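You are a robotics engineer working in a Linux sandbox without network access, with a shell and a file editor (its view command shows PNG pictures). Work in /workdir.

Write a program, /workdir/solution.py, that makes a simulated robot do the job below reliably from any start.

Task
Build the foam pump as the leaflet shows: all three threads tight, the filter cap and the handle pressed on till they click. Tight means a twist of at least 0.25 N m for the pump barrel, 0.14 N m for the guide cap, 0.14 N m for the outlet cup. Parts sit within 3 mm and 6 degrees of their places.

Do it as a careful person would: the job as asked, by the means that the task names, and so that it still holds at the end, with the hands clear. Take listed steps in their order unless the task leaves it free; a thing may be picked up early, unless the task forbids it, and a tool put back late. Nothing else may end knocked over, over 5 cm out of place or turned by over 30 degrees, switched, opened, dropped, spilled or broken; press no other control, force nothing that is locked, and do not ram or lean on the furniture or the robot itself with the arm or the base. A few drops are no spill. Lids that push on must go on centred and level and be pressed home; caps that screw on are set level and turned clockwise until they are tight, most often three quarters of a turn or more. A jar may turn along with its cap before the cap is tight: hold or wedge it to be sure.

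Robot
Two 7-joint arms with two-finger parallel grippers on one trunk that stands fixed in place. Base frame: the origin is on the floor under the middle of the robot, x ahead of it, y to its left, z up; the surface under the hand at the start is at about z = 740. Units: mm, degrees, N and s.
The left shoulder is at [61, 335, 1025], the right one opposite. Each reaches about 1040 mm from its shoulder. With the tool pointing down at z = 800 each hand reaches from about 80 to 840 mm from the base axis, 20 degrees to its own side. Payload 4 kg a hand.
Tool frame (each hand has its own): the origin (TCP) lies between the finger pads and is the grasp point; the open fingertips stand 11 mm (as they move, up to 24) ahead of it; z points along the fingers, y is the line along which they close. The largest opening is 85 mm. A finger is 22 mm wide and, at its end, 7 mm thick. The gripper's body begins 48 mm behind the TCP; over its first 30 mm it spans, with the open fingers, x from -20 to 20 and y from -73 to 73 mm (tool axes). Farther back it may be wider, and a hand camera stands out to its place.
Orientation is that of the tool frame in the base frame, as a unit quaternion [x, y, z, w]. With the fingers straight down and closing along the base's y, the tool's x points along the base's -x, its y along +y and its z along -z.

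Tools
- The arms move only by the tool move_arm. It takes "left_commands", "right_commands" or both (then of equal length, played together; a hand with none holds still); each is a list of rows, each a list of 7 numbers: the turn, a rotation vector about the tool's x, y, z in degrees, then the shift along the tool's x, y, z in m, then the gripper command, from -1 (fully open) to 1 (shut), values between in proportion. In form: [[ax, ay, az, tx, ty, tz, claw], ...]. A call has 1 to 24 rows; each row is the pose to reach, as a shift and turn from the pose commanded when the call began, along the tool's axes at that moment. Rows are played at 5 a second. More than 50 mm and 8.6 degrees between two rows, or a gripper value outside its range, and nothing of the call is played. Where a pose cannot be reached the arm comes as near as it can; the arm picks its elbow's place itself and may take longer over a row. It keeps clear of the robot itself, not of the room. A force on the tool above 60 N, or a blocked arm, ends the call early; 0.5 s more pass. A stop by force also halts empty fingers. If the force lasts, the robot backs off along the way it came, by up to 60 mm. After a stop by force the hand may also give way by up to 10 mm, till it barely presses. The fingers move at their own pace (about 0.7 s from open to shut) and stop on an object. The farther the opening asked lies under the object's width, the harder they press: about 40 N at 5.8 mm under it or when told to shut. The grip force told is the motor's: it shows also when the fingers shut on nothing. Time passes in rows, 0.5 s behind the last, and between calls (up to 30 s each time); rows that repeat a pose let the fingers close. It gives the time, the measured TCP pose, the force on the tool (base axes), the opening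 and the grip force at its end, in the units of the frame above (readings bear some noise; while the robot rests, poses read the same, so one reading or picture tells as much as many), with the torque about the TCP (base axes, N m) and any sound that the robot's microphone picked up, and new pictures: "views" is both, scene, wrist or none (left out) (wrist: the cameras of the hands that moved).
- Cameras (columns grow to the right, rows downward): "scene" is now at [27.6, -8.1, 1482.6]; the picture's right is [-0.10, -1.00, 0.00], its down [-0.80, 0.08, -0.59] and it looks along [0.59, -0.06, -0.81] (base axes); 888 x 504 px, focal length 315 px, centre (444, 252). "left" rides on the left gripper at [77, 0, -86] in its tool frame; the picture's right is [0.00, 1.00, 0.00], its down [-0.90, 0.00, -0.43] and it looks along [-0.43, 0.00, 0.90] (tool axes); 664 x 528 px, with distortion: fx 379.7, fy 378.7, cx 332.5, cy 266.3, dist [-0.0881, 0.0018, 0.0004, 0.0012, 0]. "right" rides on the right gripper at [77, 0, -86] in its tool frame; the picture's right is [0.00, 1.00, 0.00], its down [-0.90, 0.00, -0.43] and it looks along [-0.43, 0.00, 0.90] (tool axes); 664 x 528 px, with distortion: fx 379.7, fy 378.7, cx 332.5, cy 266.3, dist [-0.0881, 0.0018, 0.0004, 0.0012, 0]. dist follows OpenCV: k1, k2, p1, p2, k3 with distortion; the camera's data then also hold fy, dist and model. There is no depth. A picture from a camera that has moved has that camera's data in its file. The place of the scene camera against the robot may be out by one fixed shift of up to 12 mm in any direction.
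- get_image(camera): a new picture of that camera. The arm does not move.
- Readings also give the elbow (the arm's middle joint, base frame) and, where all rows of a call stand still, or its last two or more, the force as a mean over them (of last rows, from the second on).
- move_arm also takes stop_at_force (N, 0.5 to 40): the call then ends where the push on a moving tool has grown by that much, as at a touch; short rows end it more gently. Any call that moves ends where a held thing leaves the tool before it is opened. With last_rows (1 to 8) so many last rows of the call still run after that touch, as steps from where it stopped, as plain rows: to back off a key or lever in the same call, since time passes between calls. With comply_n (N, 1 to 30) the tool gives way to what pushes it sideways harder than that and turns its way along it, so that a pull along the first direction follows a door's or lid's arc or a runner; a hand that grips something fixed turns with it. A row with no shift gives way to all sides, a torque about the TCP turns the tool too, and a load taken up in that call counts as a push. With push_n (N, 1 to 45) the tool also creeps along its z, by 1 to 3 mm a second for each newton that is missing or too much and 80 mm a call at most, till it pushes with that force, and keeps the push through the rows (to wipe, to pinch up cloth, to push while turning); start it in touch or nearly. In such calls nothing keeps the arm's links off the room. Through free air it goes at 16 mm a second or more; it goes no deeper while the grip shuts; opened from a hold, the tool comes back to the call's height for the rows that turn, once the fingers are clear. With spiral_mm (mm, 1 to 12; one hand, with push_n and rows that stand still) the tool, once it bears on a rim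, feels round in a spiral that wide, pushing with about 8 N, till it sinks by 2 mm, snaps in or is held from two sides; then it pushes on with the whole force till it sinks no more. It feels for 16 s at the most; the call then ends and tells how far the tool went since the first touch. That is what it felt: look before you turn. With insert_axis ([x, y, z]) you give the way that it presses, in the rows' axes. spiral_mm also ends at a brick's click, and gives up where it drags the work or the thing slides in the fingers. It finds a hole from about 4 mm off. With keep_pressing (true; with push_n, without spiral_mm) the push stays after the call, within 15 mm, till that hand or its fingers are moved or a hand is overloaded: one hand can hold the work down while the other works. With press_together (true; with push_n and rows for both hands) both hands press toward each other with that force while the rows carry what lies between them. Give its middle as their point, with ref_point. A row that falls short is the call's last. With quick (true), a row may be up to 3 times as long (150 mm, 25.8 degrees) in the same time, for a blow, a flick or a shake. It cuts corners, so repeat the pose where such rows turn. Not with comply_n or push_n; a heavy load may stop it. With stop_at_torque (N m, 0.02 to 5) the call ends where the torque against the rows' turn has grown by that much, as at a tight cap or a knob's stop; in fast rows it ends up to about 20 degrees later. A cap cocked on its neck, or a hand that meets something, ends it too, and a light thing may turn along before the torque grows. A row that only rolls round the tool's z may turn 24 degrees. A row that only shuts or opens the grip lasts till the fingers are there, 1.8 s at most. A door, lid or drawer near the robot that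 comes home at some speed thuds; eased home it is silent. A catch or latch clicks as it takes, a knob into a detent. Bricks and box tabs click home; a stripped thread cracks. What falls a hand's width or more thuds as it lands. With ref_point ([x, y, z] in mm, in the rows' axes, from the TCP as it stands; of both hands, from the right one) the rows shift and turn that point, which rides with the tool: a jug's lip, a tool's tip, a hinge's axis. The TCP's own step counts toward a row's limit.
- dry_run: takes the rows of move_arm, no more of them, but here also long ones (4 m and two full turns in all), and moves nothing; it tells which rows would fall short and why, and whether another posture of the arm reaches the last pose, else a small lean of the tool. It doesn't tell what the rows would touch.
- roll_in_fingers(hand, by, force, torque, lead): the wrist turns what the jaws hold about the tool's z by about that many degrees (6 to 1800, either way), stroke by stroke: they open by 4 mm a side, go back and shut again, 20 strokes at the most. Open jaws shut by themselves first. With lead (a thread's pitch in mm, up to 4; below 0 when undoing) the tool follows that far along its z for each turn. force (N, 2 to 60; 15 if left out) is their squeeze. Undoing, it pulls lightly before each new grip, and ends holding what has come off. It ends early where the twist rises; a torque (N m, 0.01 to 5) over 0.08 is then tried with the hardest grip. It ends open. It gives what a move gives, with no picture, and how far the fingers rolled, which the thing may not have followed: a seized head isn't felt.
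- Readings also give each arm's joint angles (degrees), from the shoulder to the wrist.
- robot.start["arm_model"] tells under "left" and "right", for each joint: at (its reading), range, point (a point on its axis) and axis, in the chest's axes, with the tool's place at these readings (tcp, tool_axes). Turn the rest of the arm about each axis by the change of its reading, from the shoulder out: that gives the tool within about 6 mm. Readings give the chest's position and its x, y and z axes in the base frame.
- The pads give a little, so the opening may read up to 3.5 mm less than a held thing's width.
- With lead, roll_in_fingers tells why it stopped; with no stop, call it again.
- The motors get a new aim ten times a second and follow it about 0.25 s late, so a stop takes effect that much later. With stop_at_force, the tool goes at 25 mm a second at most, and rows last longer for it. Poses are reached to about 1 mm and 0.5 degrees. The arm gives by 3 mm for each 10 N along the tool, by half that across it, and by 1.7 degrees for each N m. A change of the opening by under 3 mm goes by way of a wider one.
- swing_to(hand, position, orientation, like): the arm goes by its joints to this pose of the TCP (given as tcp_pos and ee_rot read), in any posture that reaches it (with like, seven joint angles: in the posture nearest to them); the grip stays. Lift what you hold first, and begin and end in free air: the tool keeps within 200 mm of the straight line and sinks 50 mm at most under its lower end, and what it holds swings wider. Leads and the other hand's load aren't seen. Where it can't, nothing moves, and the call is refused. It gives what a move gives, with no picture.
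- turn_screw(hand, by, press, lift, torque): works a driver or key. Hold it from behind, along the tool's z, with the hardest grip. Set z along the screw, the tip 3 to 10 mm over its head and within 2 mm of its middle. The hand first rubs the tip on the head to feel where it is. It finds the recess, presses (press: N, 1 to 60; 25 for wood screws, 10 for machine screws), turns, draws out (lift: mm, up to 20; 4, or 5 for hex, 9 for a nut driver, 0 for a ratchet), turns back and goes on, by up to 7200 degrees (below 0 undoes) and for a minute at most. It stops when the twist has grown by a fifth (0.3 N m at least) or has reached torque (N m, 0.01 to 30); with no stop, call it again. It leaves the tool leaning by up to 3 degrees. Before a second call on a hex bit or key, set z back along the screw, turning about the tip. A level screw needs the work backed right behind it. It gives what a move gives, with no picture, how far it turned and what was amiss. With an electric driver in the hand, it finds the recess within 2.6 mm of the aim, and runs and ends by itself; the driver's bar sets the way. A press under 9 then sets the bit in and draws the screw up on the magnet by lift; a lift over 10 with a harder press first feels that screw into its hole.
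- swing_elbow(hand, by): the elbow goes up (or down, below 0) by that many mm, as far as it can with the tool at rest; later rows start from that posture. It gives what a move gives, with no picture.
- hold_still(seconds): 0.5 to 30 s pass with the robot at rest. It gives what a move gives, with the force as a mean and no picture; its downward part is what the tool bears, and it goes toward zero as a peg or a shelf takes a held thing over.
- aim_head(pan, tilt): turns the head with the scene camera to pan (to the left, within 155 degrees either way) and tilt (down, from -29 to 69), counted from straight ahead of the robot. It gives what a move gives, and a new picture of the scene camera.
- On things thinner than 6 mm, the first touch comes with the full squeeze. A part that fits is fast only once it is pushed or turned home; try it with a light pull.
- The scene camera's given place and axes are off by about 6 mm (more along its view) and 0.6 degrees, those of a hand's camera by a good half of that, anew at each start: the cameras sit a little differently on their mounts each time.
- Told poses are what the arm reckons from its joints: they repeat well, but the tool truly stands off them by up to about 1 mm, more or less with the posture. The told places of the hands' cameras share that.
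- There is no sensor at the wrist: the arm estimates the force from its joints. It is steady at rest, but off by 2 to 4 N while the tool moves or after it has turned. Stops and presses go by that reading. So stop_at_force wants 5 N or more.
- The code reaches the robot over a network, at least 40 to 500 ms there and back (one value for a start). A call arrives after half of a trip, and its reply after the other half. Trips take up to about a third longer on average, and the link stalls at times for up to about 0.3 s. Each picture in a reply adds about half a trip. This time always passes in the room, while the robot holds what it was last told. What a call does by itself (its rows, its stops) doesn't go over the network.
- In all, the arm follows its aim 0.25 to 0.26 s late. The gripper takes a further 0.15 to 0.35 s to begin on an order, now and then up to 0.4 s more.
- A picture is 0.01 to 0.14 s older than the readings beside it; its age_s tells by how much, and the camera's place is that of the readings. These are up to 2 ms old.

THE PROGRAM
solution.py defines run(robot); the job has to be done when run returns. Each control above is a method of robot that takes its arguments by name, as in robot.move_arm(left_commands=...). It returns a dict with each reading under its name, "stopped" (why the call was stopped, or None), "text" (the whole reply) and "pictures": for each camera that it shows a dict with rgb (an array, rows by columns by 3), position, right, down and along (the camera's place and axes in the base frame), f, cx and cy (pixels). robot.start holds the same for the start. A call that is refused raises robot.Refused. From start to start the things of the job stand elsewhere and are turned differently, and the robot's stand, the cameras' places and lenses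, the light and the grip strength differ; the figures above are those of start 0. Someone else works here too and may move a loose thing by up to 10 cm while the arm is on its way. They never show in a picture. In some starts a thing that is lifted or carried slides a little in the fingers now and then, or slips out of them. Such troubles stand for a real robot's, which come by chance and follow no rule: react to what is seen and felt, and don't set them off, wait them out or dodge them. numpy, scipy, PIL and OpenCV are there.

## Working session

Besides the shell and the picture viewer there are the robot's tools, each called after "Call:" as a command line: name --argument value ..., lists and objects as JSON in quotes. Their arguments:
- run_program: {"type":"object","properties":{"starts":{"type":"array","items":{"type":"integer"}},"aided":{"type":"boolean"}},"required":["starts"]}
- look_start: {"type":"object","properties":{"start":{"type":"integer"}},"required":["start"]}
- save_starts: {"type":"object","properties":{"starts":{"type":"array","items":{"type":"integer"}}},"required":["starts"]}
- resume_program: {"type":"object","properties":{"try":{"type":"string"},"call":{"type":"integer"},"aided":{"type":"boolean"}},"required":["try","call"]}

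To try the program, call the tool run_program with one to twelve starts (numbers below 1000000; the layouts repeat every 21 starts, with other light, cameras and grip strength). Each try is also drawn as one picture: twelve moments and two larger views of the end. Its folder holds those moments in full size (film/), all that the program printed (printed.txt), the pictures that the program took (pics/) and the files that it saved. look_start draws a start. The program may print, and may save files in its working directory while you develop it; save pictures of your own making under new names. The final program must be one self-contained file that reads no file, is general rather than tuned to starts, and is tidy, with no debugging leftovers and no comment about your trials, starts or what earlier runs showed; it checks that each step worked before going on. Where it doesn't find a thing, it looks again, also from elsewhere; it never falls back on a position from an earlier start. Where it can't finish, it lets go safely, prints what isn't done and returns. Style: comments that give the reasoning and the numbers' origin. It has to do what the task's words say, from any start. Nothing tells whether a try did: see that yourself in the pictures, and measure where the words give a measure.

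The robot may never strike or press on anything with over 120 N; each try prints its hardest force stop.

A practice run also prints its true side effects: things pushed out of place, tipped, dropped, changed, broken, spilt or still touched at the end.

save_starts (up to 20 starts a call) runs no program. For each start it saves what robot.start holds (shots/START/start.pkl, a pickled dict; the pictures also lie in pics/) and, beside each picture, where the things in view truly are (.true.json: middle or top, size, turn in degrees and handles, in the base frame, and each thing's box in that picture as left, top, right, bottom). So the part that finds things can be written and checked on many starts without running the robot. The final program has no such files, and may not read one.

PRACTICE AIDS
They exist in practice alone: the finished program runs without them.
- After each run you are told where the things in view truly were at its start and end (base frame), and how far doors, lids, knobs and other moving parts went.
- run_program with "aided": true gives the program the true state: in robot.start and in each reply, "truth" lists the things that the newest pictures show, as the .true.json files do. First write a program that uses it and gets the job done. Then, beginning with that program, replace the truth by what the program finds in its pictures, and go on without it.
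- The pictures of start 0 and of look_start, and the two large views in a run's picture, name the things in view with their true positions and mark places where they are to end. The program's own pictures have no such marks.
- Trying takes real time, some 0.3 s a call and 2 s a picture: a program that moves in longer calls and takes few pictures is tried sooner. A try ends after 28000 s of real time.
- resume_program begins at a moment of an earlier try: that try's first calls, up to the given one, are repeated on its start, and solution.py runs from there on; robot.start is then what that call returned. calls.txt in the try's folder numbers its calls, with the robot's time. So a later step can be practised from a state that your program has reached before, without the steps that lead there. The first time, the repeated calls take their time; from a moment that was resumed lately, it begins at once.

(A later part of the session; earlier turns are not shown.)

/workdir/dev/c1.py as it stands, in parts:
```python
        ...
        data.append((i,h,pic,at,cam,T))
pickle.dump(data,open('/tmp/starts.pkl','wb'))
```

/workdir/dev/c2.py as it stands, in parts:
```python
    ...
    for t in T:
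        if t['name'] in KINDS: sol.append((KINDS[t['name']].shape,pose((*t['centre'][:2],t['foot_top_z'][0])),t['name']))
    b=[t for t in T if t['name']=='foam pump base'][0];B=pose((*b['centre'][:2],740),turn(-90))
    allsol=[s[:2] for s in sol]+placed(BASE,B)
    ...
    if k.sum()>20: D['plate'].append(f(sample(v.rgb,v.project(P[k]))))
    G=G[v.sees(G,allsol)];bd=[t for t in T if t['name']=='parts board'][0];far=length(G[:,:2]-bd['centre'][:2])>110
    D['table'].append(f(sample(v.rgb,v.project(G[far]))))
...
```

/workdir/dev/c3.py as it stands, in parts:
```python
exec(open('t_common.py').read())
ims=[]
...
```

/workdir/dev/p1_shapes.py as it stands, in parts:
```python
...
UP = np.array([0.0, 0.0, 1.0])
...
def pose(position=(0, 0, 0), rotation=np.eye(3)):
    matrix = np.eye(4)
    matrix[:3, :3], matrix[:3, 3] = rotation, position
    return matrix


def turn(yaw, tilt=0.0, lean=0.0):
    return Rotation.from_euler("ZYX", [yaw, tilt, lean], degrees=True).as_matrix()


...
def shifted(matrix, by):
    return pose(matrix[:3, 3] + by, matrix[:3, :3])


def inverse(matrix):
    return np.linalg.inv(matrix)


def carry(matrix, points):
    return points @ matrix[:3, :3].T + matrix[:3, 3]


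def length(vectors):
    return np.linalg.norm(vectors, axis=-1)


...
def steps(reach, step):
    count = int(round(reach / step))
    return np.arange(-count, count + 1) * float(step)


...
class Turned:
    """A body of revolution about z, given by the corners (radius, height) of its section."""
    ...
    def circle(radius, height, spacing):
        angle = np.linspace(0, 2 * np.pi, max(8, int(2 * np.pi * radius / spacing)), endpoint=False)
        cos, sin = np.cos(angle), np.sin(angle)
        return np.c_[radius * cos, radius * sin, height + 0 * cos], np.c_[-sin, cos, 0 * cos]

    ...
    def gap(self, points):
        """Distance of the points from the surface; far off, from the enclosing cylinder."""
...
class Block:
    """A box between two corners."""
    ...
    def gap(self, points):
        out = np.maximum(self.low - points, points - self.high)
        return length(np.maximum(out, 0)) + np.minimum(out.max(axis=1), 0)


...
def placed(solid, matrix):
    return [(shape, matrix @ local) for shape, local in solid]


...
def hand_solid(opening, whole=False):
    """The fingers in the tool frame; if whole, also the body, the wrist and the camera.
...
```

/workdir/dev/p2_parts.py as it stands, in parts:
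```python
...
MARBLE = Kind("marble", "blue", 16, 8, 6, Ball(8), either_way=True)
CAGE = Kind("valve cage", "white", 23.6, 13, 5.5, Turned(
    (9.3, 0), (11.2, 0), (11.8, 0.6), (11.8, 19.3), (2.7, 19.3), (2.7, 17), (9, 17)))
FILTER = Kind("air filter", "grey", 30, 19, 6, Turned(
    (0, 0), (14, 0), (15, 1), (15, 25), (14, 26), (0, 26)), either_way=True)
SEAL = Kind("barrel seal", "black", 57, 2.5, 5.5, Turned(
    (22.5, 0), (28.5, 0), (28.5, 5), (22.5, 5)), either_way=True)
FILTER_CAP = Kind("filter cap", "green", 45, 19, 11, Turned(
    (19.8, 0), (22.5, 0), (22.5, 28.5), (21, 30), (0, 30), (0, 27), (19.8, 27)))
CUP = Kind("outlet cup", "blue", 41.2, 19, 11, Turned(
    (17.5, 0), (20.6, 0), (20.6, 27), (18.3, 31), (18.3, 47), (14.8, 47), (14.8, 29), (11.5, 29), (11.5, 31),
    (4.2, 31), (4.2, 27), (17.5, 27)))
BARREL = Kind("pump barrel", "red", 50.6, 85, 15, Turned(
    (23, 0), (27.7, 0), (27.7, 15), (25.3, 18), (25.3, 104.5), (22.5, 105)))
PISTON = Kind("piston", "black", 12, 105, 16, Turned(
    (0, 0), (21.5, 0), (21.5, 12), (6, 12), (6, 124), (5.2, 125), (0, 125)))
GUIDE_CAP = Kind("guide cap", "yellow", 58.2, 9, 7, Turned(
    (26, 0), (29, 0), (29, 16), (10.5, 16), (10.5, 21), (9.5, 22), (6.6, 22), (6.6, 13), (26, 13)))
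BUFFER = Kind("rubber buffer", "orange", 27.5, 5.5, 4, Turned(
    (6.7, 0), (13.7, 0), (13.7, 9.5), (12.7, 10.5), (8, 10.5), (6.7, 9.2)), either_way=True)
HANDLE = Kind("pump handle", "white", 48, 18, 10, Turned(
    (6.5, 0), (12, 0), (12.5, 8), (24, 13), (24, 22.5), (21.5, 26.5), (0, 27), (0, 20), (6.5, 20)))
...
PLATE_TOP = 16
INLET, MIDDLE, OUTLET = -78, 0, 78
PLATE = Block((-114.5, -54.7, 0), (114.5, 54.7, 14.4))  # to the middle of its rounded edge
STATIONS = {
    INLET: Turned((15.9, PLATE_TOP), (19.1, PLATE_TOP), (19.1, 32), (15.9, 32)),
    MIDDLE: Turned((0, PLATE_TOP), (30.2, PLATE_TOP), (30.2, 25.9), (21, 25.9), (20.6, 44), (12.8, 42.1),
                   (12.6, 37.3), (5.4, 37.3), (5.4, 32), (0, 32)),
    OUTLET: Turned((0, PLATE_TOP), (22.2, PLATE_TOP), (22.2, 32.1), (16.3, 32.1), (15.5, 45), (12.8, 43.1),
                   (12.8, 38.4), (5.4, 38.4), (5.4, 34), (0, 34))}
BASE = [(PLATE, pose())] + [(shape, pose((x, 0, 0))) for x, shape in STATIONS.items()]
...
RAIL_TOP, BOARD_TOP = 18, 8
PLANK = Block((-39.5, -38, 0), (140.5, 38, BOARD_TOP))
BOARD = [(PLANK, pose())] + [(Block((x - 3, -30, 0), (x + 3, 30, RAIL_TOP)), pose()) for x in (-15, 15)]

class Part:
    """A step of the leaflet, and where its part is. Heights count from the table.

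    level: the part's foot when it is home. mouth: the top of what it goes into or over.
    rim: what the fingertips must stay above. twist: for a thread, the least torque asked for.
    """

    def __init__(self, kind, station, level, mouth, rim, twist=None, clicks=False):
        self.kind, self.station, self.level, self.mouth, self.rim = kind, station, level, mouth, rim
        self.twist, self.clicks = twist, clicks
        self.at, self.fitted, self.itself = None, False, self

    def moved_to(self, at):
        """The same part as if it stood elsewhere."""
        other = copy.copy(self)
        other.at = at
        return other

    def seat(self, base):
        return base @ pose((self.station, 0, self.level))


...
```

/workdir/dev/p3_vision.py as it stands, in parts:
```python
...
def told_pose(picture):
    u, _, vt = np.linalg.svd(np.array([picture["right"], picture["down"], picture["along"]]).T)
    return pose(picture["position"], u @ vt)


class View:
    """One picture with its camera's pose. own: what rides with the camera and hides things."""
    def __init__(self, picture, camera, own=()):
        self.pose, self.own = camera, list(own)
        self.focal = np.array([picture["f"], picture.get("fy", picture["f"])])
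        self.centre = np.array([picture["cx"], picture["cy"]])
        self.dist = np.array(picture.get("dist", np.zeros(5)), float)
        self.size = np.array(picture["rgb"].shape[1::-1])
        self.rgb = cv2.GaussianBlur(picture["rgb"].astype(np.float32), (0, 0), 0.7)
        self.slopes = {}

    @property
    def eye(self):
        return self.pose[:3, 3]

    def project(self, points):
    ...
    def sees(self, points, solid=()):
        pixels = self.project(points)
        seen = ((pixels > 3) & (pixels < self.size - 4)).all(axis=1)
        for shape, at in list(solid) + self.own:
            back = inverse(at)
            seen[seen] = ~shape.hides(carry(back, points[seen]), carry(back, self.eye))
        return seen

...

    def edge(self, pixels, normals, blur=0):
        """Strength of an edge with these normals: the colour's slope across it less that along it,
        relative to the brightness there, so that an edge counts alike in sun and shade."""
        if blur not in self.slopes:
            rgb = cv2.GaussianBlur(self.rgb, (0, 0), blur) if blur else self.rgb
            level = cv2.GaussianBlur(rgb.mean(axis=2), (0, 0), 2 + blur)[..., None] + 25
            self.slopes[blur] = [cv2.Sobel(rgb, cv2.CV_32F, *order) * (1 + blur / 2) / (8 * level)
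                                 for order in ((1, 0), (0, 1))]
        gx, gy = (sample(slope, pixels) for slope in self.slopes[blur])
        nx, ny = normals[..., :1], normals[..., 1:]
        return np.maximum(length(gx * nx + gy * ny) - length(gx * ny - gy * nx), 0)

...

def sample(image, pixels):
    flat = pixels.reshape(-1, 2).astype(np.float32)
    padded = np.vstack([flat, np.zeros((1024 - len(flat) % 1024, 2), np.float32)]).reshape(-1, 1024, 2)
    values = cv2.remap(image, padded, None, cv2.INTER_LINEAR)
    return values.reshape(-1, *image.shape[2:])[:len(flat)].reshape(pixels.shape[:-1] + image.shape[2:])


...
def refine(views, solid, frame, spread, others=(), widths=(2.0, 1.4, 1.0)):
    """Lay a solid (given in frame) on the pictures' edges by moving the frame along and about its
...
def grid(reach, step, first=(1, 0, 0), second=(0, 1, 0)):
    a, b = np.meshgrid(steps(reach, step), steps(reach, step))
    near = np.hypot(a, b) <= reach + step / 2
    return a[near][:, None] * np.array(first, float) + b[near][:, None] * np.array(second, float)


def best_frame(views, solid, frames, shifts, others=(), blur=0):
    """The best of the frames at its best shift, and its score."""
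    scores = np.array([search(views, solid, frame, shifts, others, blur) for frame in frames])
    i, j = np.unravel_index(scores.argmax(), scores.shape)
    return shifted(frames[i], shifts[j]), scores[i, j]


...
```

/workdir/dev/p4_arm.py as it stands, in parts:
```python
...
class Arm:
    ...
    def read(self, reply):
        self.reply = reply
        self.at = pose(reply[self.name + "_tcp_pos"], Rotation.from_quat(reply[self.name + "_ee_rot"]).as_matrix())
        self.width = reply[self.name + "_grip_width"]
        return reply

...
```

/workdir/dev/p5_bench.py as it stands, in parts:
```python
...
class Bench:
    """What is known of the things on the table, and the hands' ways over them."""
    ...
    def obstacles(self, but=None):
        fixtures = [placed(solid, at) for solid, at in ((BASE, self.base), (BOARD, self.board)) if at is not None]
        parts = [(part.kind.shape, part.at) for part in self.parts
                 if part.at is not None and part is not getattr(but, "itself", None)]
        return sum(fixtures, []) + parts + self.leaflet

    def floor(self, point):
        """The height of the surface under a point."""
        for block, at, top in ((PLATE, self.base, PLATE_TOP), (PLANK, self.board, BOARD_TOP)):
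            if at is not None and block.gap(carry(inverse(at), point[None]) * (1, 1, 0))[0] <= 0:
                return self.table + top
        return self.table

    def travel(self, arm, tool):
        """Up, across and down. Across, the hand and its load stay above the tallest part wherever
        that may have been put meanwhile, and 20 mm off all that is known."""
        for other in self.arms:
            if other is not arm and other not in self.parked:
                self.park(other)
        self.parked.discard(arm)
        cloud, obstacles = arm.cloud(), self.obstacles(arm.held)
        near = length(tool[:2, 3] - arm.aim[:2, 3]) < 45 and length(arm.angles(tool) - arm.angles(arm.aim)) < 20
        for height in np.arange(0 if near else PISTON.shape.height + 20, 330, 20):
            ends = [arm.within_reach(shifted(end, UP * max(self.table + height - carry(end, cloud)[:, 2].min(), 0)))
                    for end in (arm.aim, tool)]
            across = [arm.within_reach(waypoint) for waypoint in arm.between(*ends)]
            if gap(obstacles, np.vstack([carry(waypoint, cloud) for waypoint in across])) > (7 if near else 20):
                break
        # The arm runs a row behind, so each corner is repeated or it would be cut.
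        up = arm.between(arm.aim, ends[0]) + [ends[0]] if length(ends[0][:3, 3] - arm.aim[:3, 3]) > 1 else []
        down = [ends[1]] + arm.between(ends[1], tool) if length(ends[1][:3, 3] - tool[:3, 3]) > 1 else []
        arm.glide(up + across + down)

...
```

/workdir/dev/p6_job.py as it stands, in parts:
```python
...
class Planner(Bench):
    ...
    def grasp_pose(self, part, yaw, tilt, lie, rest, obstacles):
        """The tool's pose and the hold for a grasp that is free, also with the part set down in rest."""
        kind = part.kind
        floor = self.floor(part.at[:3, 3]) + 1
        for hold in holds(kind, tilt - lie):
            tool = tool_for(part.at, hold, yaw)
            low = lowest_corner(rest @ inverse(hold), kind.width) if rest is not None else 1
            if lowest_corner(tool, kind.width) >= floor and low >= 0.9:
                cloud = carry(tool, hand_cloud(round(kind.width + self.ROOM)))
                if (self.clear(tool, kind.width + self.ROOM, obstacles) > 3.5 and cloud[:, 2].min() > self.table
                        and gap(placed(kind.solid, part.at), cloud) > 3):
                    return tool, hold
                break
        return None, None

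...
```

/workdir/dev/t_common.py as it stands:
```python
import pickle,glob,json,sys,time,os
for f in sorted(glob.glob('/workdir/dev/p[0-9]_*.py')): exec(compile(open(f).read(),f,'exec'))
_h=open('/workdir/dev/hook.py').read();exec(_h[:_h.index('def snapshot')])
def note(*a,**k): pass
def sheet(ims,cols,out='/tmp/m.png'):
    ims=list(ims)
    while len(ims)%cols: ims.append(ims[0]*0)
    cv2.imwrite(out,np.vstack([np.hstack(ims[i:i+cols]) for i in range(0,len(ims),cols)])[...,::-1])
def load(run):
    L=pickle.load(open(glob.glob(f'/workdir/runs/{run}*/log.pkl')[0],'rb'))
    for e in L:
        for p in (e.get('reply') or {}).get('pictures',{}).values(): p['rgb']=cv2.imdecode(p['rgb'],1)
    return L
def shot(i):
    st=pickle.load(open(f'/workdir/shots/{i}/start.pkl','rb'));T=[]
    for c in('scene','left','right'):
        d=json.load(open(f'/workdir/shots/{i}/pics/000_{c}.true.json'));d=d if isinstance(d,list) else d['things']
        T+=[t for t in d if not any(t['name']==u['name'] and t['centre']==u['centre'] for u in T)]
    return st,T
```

View /tmp/m.png

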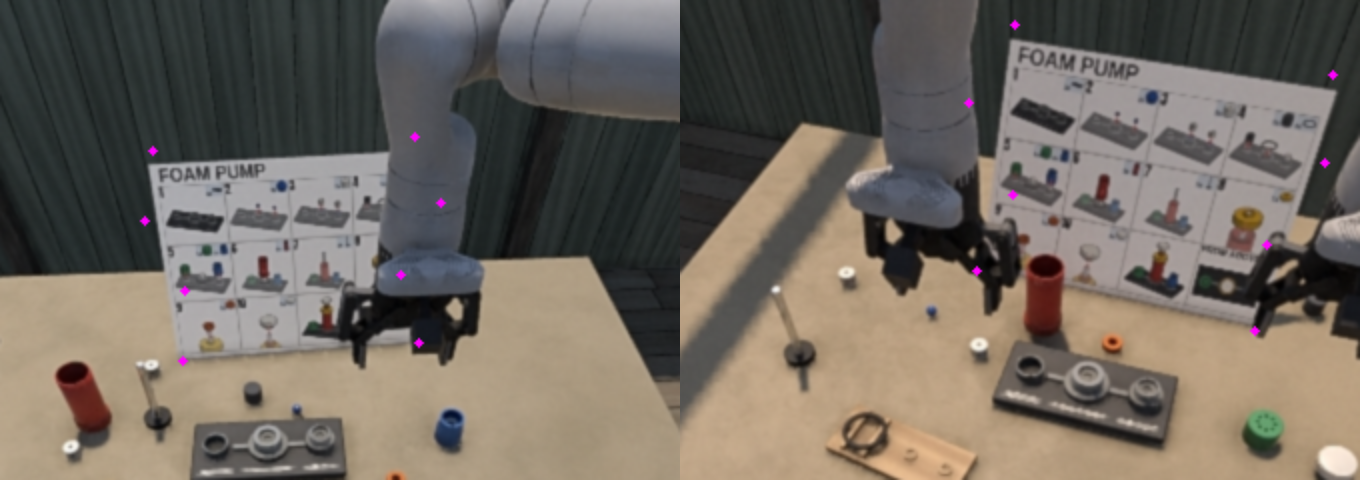

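```bash
cd /workdir/dev; python3 - <<'E'
s=open('p3_vision.py').read()
s=s.replace('''        self.slopes = {}
''','''        self.slopes, self.colours = {}, {}
''')
s=s.replace('''    def edge(self, pixels, normals, blur=0):''','''    def colour(self, name, table):
        """For each pixel, from 0 to 1, whether it has this colour. The table's bright, bare wood
        (among the given points) stands in for white, which takes out the light and the camera's
        cast; white and dark things differ from its shadows only by standing out from their ground."""
        if not self.colours:
            wood = sample(self.rgb, self.project(table[self.sees(table)]))
            wood = wood[wood.sum(axis=1).argsort()][len(wood) // 2:len(wood) * 4 // 5]
            red, green, blue = np.moveaxis(np.log((self.rgb + 8) / (np.median(wood, axis=0) + 8)), 2, 0)
            warm, leafy = red - blue, green - (red + blue) / 2
            grey = self.rgb.mean(axis=2)
            window = 2 * int(12 * self.focal[0] / (self.eye[2] - table[0, 2])) + 1  # 100 mm, at a quarter of the size
            ground = cv2.resize(cv2.medianBlur(grey[::4, ::4].astype(np.uint8), window), grey.shape[::-1])
            light = np.log((grey + 8) / (ground + 8.0))
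            plain = ramp(warm, -0.75, -0.55) * ramp(warm, 0.25, 0.1) * ramp(np.abs(leafy), 0.14, 0.08)
            self.colours = {"blue": ramp(warm, -0.3, -0.6) * ramp(leafy, 0.2, 0.1),
                            "green": ramp(leafy, 0.04, 0.14) * ramp(warm, 0.05, -0.1),
                            "yellow": ramp(leafy, 0.04, 0.14) * ramp(warm, 0.1, 0.3),
                            "orange": ramp(warm, 0.32, 0.55) * ramp(np.abs(leafy), 0.2, 0.1),
                            "red": ramp(leafy, -0.1, -0.2) * ramp(warm, 0.1, 0.3),
                            "white": plain * ramp(light, 0.03, 0.15) * ramp(warm, 0.0, -0.08),
                            "dark": plain * ramp(light, -0.15, -0.4),
                            "slate": plain * ramp(warm, -0.05, -0.14) * ramp(red + green + blue, -0.3, -0.9)}
        return self.colours[name].astype(np.float32, copy=False)

    def edge(self, pixels, normals, blur=0):''')
s=s.replace('''def sample(image, pixels):''','''def ramp(value, zero, one):
    return np.clip((value - zero) / (one - zero), 0, 1)


def sample(image, pixels):''')
open('p3_vision.py','w').write(s)
s=open('p2_parts.py').read()
s=s.replace('"air filter", "grey"','"air filter", "dark"').replace('"barrel seal", "black"','"barrel seal", "dark"').replace('"piston", "black"','"piston", "dark"')
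s=s.replace('''

class Part:''','''
# The leaflet leans back by 30 degrees on a prop; its frame is at the middle of its lower edge.
SHEET = [(Block((0, -210, -6), (305, 210, 0)), pose(rotation=turn(0, -60)))]
LEAFLET = SHEET + [(Block((60, -210, 0), (193, 210, 90)), pose())]


class Part:''')
open('p2_parts.py','w').write(s)
E
cat > p5b_tmp.py <<'E'
E
rm p5b_tmp.py
cat >> p5_bench.py <<'E'

    def spots(self, step):
        """A grid over all of the table that the arms can reach."""
        x, y = np.meshgrid(np.arange(240, 1000, step), np.arange(-660, 661, step), indexing="ij")
        return np.stack([x, y, np.full(x.shape, self.table)], axis=-1).astype(float)

    def sight(self, views, solid, colour, ways, others, skin=None, step=4):
        """Look for a solid that may lie in any of these ways. Where its colour fills its shape, its
        outline is tried; the result is a list of (score, pose), the best first."""
        spots = self.spots(step)
        flat = spots.reshape(-1, 3)
        flat[:, 2] = self.floor(flat)
        skin = np.vstack([carry(at, shape.skin(3)) for shape, at in solid]) if skin is None else skin
        skin = skin[np.linspace(0, len(skin) - 1, 23).astype(int)]
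        bare = self.spots(20).reshape(-1, 3)
        seen = [view.sees(flat + 8 * UP, others) for view in views]
        found = []
        for way in ways:
            share = np.zeros(len(flat))
            for view, visible in zip(views, seen):
                pixels = view.project(flat[visible, None] + carry(way, skin))
                share[visible] += sample(view.colour(colour, bare), pixels).mean(axis=1)
            share = cv2.GaussianBlur((share / np.maximum(sum(seen), 1)).reshape(spots.shape[:2]), (0, 0), 0.7)
            peaks = np.flatnonzero((share == maximum_filter(share, 3)) & (share > 0.1) & (sum(seen).reshape(share.shape) > 0))
            for i in peaks[np.argsort(-share.flat[peaks])][:max(4, 50 // len(ways))]:
                frame, score = best_frame(views, solid, [shifted(way, flat[i])], grid(2.5 * step, 1.2), others)
                found.append((score * min(share.flat[i] / 0.4, 1), frame))
        return sorted(found, key=lambda entry: -entry[0])
E
python3 - <<'E'
s=open('/workdir/dev/p5_bench.py').read()
a=s.index("    def floor(self, point):");b=s.index("    def travel(")
s=s[:a]+'''    def floor(self, points):
        """The height of the surface under each point."""
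        heights = np.full(len(points), self.table)
        for block, at, top in ((PLATE, self.base, PLATE_TOP), (PLANK, self.board, BOARD_TOP)):
            if at is not None:
                heights[block.gap(carry(inverse(at), points) * (1, 1, 0)) <= 0] += top
        return heights

'''+s[b:]
open('/workdir/dev/p5_bench.py','w').write(s)
s=open('/workdir/dev/p6_job.py').read()
s=s.replace("self.floor(part.at[:3, 3]) + 1","self.floor(part.at[None, :3, 3])[0] + 1")
open('/workdir/dev/p6_job.py','w').write(s)
E
cat > s1.py <<'E'
exec(open('t_common.py').read())
import collections
KINDS={k.name:k for k in (BARREL,CUP,GUIDE_CAP,FILTER_CAP,HANDLE,SEAL,PISTON,BUFFER,CAGE,MARBLE,FILTER)}
data=pickle.load(open('/tmp/starts.pkl','rb'))
class R:
    def __init__(s,i): s.start=shot(i)[0]
def turned(at,yaws): return [at@pose(rotation=turn(y)) for y in yaws]
for i in range(int(sys.argv[1]),41,int(sys.argv[2])):
    V=[View(pic,at@cam,placed(hand_solid(85),at)) for j,h,pic,at,cam,T in data if j==i];T=[d[5] for d in data if d[0]==i][0]
    b=Bench(R(i));t0=time.time();out=[]
    p=R(i).start['pictures']['scene'];scene=View(p,told_pose(p))
    f,sc=best_frame([scene],SHEET,turned(pose((850,0,740)),steps(24,4)),grid(300,7),blur=2)
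    f,sc2=best_frame(V,SHEET,turned(f,steps(4,1)),grid(30,2),blur=1);b.leaflet=placed(LEAFLET,f)
    tl=[t for t in T if t['name']=='leaflet']
    out.append(f"leaf {sc:.2f} {sc2:.2f}"+(f" {carry(f,np.array([96.5,0,0]))[:2]-tl[0]['centre'][:2]}" if tl else ''))
    t1=time.time()
    ring=Turned.circle(42,PLATE_TOP,5)[0]
    c=b.sight(V,[(STATIONS[MIDDLE],pose())],'slate',[pose()],b.obstacles(),skin=ring)[:4]
    r=[best_frame(V,BASE,turned(f,range(0,360,3)),grid(2,2),b.obstacles(),blur=1) for _,f in c[:2]]
    f=max(r,key=lambda e:e[1])[0]
    r=[refine(V,BASE,g,[3,3,0,0,0,3],b.obstacles()) for g in turned(f,(0,180))];r.sort(key=lambda e:-e[1]);b.base=r[0][0]
    tb=[t for t in T if t['name']=='foam pump base'][0]
    out.append(f"base {c[0][0]:.2f}/{c[1][0]:.2f} {r[0][1]:.2f}/{r[1][1]:.2f} e{length(b.base[:2,3]-tb['centre'][:2]):.1f} y{np.degrees(np.arctan2(b.base[1,0],b.base[0,0])):.0f}")
    t2=time.time()
    for k in KINDS.values():
        for part in [p for p in b.parts if p.kind is k]:
            c=b.sight(V,k.solid,k.colour,[pose(UP*RAIL_TOP*(k is SEAL))],b.obstacles())
            tr=[np.array([*t['centre'][:2],t['foot_top_z'][0]]) for t in T if t['name']==k.name]
            good=[e for e in c if tr and min(length(e[1][:3,3]-x) for x in tr)<5];bad=[e for e in c if not tr or min(length(e[1][:3,3]-x) for x in tr)>25]
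            vis=sum(any(v.sees((x+UP*k.shape.height/2)[None],b.obstacles())[0] for v in V) for x in tr if all(q.at is None or length(q.at[:3,3]-x)>5 for q in b.parts))
            g=good[0][0] if good else 0;w=bad[0][0] if bad else 0
            out.append(f"{k.name.replace('pump ','').replace('valve ','').replace('rubber ','').replace('barrel ','').replace('outlet ','')[:5]}:"+(f'{g*100:.0f}' if vis else '-')+f'/{w*100:.0f}'+('!' if vis and w>=g else ''))
            if good: part.at=good[0][1]
            if k is SEAL and good:
                f,sc=best_frame(V,BOARD,turned(shifted(part.at,-UP*RAIL_TOP),range(0,360,3)),grid(1.5,1.5),b.obstacles(),blur=1);b.board=f
                tb=[t for t in T if t['name']=='parts board'][0];out.append(f"bd{sc*100:.0f}e{length(carry(f,np.array([50.5,0,0]))[:2]-tb['centre'][:2]):.0f}")
    print(i,f'{t1-t0:.0f}+{t2-t1:.0f}+{time.time()-t2:.0f}s',' '.join(out),flush=True)
E
export OMP_NUM_THREADS=1; (python3 s1.py 0 2 > /tmp/a.txt 2>&1 & python3 s1.py 1 2 > /tmp/b.txt 2>&1; wait); cat /tmp/a.txt /tmp/b.txt | sort -n
```

```text
0 0+2+5s leaf 0.70 0.61 base 0.68/0.56 0.52/0.43 e4.0 y-90 barre:-/12 cup:-/25 guide:73/27 filte:67/19 handl:51/39 seal:73/43 bd69e3 pisto:-/43 buffe:0/0! cage:81/44 cage:64/44 marbl:0/49! marbl:0/49! air f:70/54
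1 0+2+6s leaf 0.81 0.83 base 0.69/0.46 0.61/0.45 e0.6 y-90 barre:74/32 cup:60/34 guide:69/9 filte:-/35 handl:0/43! seal:76/57 bd73e1 pisto:75/53 buffe:80/0 cage:88/39 cage:63/39 marbl:71/57 marbl:36/57! air f:74/64
2 0+2+6s leaf 0.78 0.84 base 0.61/0.45 0.50/0.40 e2.0 y-90 barre:62/9 cup:66/19 guide:70/22 filte:68/0 handl:80/42 seal:70/45 bd67e1 pisto:66/46 buffe:79/0 cage:50/37 cage:35/37! marbl:0/50! marbl:0/50! air f:0/50!
3 0+2+6s leaf 0.84 0.82 base 0.64/0.48 0.56/0.41 e1.1 y-90 barre:74/49 cup:62/32 guide:0/14! filte:73/0 handl:79/43 seal:72/57 bd71e2 pisto:0/40! buffe:77/0 cage:85/41 cage:78/41 marbl:66/60 marbl:66/60 air f:73/66
4 0+2+5s leaf 0.53 0.00 base 0.58/0.55 0.50/0.46 e190.3 y68 barre:-/3 cup:63/34 guide:-/0 filte:-/7 handl:79/61 seal:82/50 bd71e2 pisto:-/52 buffe:76/0 cage:65/49 cage:-/49 marbl:72/56 marbl:67/56 air f:73/76!
5 0+2+6s leaf 0.63 0.83 base 0.64/0.64 0.48/0.39 e3.9 y-90 barre:55/30 cup:63/26 guide:67/9 filte:66/0 handl:73/38 seal:66/46 bd67e2 pisto:74/46 buffe:74/0 cage:61/39 cage:49/39 marbl:0/60! marbl:0/60! air f:43/69!
6 1+2+6s leaf 0.76 0.80 base 0.45/0.44 0.37/0.36 e1.8 y-90 barre:70/38 cup:65/22 guide:74/20 filte:64/0 handl:71/52 seal:70/51 bd67e1 pisto:0/41! buffe:80/0 cage:72/37 cage:66/37 marbl:76/51 marbl:67/51 air f:68/53
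7 0+2+6s leaf 0.60 0.74 base 0.59/0.58 0.55/0.45 e1.2 y-90 barre:72/17 cup:64/27 guide:73/22 filte:69/0 handl:84/36 seal:72/49 bd69e0 pisto:69/56 buffe:81/0 cage:66/36 cage:63/36 marbl:73/60 marbl:56/60! air f:0/78!
8 0+2+6s leaf 0.82 0.81 base 0.45/0.39 0.57/0.44 e1.5 y-90 barre:-/15 cup:-/46 guide:70/0 filte:71/0 handl:84/46 seal:73/54 bd71e1 pisto:0/42! buffe:77/0 cage:69/37 cage:48/37 marbl:74/56 marbl:68/56 air f:72/59
9 0+2+6s leaf 0.79 0.76 base 0.50/0.41 0.53/0.41 e2.1 y-90 barre:71/45 cup:65/27 guide:75/9 filte:71/0 handl:82/38 seal:70/50 bd70e1 pisto:-/32 buffe:71/0 cage:65/37 cage:64/37 marbl:74/46 marbl:67/46 air f:78/70
10 0+2+5s leaf 0.59 0.63 [ 3.5 -4. ] base 0.46/0.41 0.73/0.54 e1.9 y-90 barre:77/9 cup:67/17 guide:78/0 filte:76/0 handl:79/52 seal:79/43 bd65e1 pisto:-/45 buffe:79/0 cage:74/44 cage:71/44 marbl:74/51 marbl:72/51 air f:76/50
11 0+2+6s leaf 0.63 0.41 base 0.52/0.46 0.59/0.48 e0.6 y-90 barre:70/44 cup:69/23 guide:77/0 filte:75/0 handl:79/40 seal:79/47 bd73e1 pisto:67/46 buffe:80/0 cage:72/41 cage:67/41 marbl:78/41 marbl:-/41 air f:78/70
12 0+2+7s leaf 0.73 0.82 base 0.65/0.46 0.59/0.49 e1.4 y-90 barre:76/53 cup:60/36 guide:72/0 filte:-/0 handl:79/43 seal:76/40 bd73e2 pisto:0/41! buffe:79/0 cage:69/39 cage:70/39 marbl:74/53 marbl:72/53 air f:69/62
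13 0+2+6s leaf 0.82 0.83 base 0.69/0.57 0.66/0.47 e0.3 y-90 barre:67/31 cup:63/30 guide:70/17 filte:67/0 handl:75/35 seal:75/39 bd69e0 pisto:66/44 buffe:78/0 cage:69/38 cage:63/38 marbl:-/54 marbl:-/54 air f:0/62!
14 0+2+6s leaf 0.63 0.71 base 0.71/0.51 0.62/0.50 e2.8 y-89 barre:0/40! cup:0/24! guide:70/28 filte:66/0 handl:80/54 seal:73/59 bd67e2 pisto:0/41! buffe:75/0 cage:69/37 cage:69/37 marbl:69/47 marbl:31/47! air f:63/86!
15 0+2+7s leaf 0.68 0.79 base 0.62/0.46 0.67/0.52 e0.9 y-90 barre:76/29 cup:64/27 guide:73/13 filte:71/0 handl:81/35 seal:75/43 bd71e1 pisto:0/44! buffe:78/0 cage:67/39 cage:66/39 marbl:73/52 marbl:40/52! air f:76/66
16 0+3+6s leaf 0.70 0.68 [5.5 1. ] base 0.71/0.49 0.60/0.46 e0.1 y-90 barre:74/28 cup:73/22 guide:-/18 filte:71/0 handl:82/38 seal:75/45 bd69e1 pisto:0/44! buffe:77/0 cage:69/41 cage:65/41 marbl:70/49 marbl:32/49! air f:78/56
17 0+3+6s leaf 0.70 0.73 base 0.70/0.62 0.71/0.50 e0.4 y-90 barre:0/9! cup:72/21 guide:70/27 filte:-/0 handl:80/36 seal:72/46 bd69e1 pisto:0/38! buffe:64/0 cage:81/37 cage:59/37 marbl:74/50 marbl:72/50 air f:78/69
18 1+3+6s leaf 0.62 0.70 [7.49 1.32] base 0.45/0.44 0.33/0.32 e3.4 y90 barre:0/26! cup:-/24 guide:79/17 filte:74/0 handl:71/47 seal:71/61 bd73e2 pisto:-/47 buffe:81/0 cage:71/51 cage:66/51 marbl:75/36 marbl:72/36 air f:-/51
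19 0+3+7s leaf 0.72 0.78 base 0.54/0.50 0.62/0.39 e0.8 y-90 barre:73/35 cup:65/22 guide:77/24 filte:-/0 handl:75/38 seal:74/39 bd74e2 pisto:-/54 buffe:77/0 cage:71/38 cage:-/38 marbl:72/57 marbl:37/57! air f:69/64
20 0+2+7s leaf 0.75 0.80 base 0.61/0.45 0.65/0.47 e0.4 y-90 barre:0/30! cup:64/15 guide:73/32 filte:73/0 handl:74/37 seal:-/53 bd68e1 pisto:72/56 buffe:76/0 cage:76/38 cage:70/38 marbl:72/38 marbl:43/38 air f:69/70!
21 0+2+7s leaf 0.77 0.83 base 0.53/0.49 0.60/0.47 e1.4 y-90 barre:-/13 cup:-/36 guide:77/14 filte:72/0 handl:75/38 seal:73/59 bd71e1 pisto:0/40! buffe:76/0 cage:80/42 cage:69/42 marbl:72/50 marbl:23/50! air f:77/65
22 0+3+6s leaf 0.79 0.79 base 0.66/0.42 0.69/0.48 e1.7 y-90 barre:77/8 cup:61/26 guide:73/19 filte:67/0 handl:46/28 seal:75/70 bd69e2 pisto:-/53 buffe:78/0 cage:83/38 cage:70/38 marbl:77/52 marbl:68/52 air f:76/66
23 1+3+6s leaf 0.74 0.74 base 0.61/0.45 0.55/0.43 e0.9 y-90 barre:72/7 cup:65/20 guide:69/17 filte:68/0 handl:76/31 seal:66/45 bd67e1 pisto:61/51 buffe:76/0 cage:-/35 cage:-/35 marbl:66/47 marbl:64/47 air f:73/60
24 0+2+7s leaf 0.80 0.82 base 0.57/0.46 0.68/0.48 e3.2 y-90 barre:-/7 cup:63/38 guide:67/11 filte:80/0 handl:73/44 seal:72/37 bd69e3 pisto:-/42 buffe:71/0 cage:88/43 cage:77/43 marbl:71/64 marbl:70/64 air f:70/69
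25 0+2+6s leaf 0.59 0.90 base 0.46/0.42 0.50/0.39 e2.6 y-90 barre:-/9 cup:65/29 guide:76/0 filte:-/0 handl:70/44 seal:78/50 bd69e1 pisto:-/45 buffe:77/0 cage:61/42 cage:57/42 marbl:71/60 marbl:59/60! air f:70/79!
26 0+2+6s leaf 0.74 0.78 base 0.69/0.48 0.63/0.46 e0.8 y-90 barre:71/7 cup:64/23 guide:75/10 filte:70/0 handl:82/38 seal:71/42 bd69e2 pisto:70/46 buffe:80/0 cage:67/42 cage:-/42 marbl:70/56 marbl:68/56 air f:75/58
27 0+1+6s leaf 0.68 0.48 base 0.27/0.23 0.31/0.21 e717.1 y-91 barre:-/12 cup:60/43 guide:75/11 filte:79/14 handl:69/51 seal:80/59 bd69e3 pisto:0/44! buffe:79/0 cage:70/46 cage:69/46 marbl:74/43 marbl:68/43 air f:63/58
28 0+2+6s leaf 0.61 0.79 base 0.56/0.46 0.52/0.34 e2.7 y-89 barre:0/28! cup:67/25 guide:78/39 filte:64/0 handl:71/43 seal:73/52 bd69e2 pisto:0/46! buffe:73/0 cage:70/38 cage:49/38 marbl:0/52! marbl:0/52! air f:81/78
29 0+2+5s leaf 0.79 0.77 base 0.59/0.50 0.55/0.44 e2.6 y-90 barre:-/10 cup:67/21 guide:73/22 filte:-/11 handl:80/51 seal:77/56 bd72e1 pisto:0/44! buffe:71/0 cage:69/45 cage:-/45 marbl:76/51 marbl:36/51! air f:70/64
30 0+2+6s leaf 0.60 0.80 base 0.66/0.45 0.70/0.51 e0.4 y-90 barre:-/8 cup:62/35 guide:74/15 filte:70/0 handl:78/41 seal:73/51 bd75e1 pisto:66/45 buffe:77/0 cage:74/40 cage:-/40 marbl:75/53 marbl:74/53 air f:73/63
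31 0+2+6s leaf 0.59 0.75 base 0.62/0.48 0.51/0.41 e2.6 y-90 barre:67/15 cup:61/20 guide:69/16 filte:63/0 handl:78/33 seal:67/43 bd70e4 pisto:57/37 buffe:72/0 cage:65/34 cage:46/34 marbl:63/47 marbl:41/47! air f:71/64
32 0+2+5s leaf 0.61 0.00 base 0.72/0.51 0.67/0.48 e0.1 y-90 barre:-/20 cup:67/18 guide:69/0 filte:72/0 handl:74/43 seal:76/42 bd69e2 pisto:-/36 buffe:75/0 cage:66/38 cage:65/38 marbl:70/51 marbl:-/51 air f:75/59
33 0+2+5s leaf 0.85 0.77 base 0.45/0.44 0.41/0.41 e2.6 y-90 barre:75/8 cup:63/32 guide:71/10 filte:75/0 handl:81/38 seal:76/47 bd74e2 pisto:64/46 buffe:77/0 cage:71/38 cage:71/38 marbl:77/58 marbl:76/58 air f:57/56
34 0+2+6s leaf 0.81 0.82 base 0.66/0.56 0.65/0.51 e2.0 y-90 barre:71/35 cup:63/41 guide:68/10 filte:75/0 handl:63/44 seal:76/44 bd66e2 pisto:64/44 buffe:72/0 cage:66/42 cage:61/42 marbl:-/51 marbl:-/51 air f:0/65!
35 0+2+6s leaf 0.61 0.76 base 0.61/0.58 0.63/0.51 e0.6 y-90 barre:74/42 cup:60/39 guide:71/12 filte:71/0 handl:77/45 seal:71/57 bd67e1 pisto:0/47! buffe:77/0 cage:71/43 cage:70/43 marbl:68/55 marbl:55/55 air f:63/63!
36 0+2+6s leaf 0.81 0.78 [-1.03 -1.09] base 0.64/0.48 0.52/0.42 e1.3 y-90 barre:70/13 cup:63/27 guide:0/10! filte:68/0 handl:81/37 seal:76/48 bd68e1 pisto:67/52 buffe:79/16 cage:76/42 cage:73/42 marbl:70/45 marbl:33/45! air f:77/69
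37 0+2+6s leaf 0.75 0.77 base 0.68/0.46 0.66/0.47 e0.8 y-90 barre:75/32 cup:69/33 guide:77/17 filte:68/0 handl:79/44 seal:75/51 bd73e1 pisto:0/46! buffe:-/0 cage:66/40 cage:-/40 marbl:69/48 marbl:61/48 air f:76/58
38 0+2+6s leaf 0.79 0.63 base 0.58/0.46 0.50/0.43 e4.7 y-90 barre:77/36 cup:60/33 guide:60/0 filte:0/0! handl:81/40 seal:77/46 bd70e5 pisto:70/48 buffe:80/0 cage:80/37 cage:66/37 marbl:72/55 marbl:59/55 air f:57/71!
39 0+2+6s leaf 0.56 0.73 base 0.59/0.50 0.60/0.47 e2.4 y-90 barre:76/39 cup:63/22 guide:71/23 filte:-/0 handl:71/43 seal:76/58 bd66e2 pisto:0/45! buffe:70/0 cage:77/40 cage:70/40 marbl:73/51 marbl:68/51 air f:-/66
40 0+2+5s leaf 0.79 0.80 base 0.45/0.44 0.34/0.32 e2.3 y-90 barre:77/33 cup:59/33 guide:71/14 filte:-/0 handl:72/37 seal:76/45 bd69e2 pisto:-/52 buffe:79/0 cage:66/40 cage:35/40! marbl:73/65 marbl:31/65! air f:66/64
```

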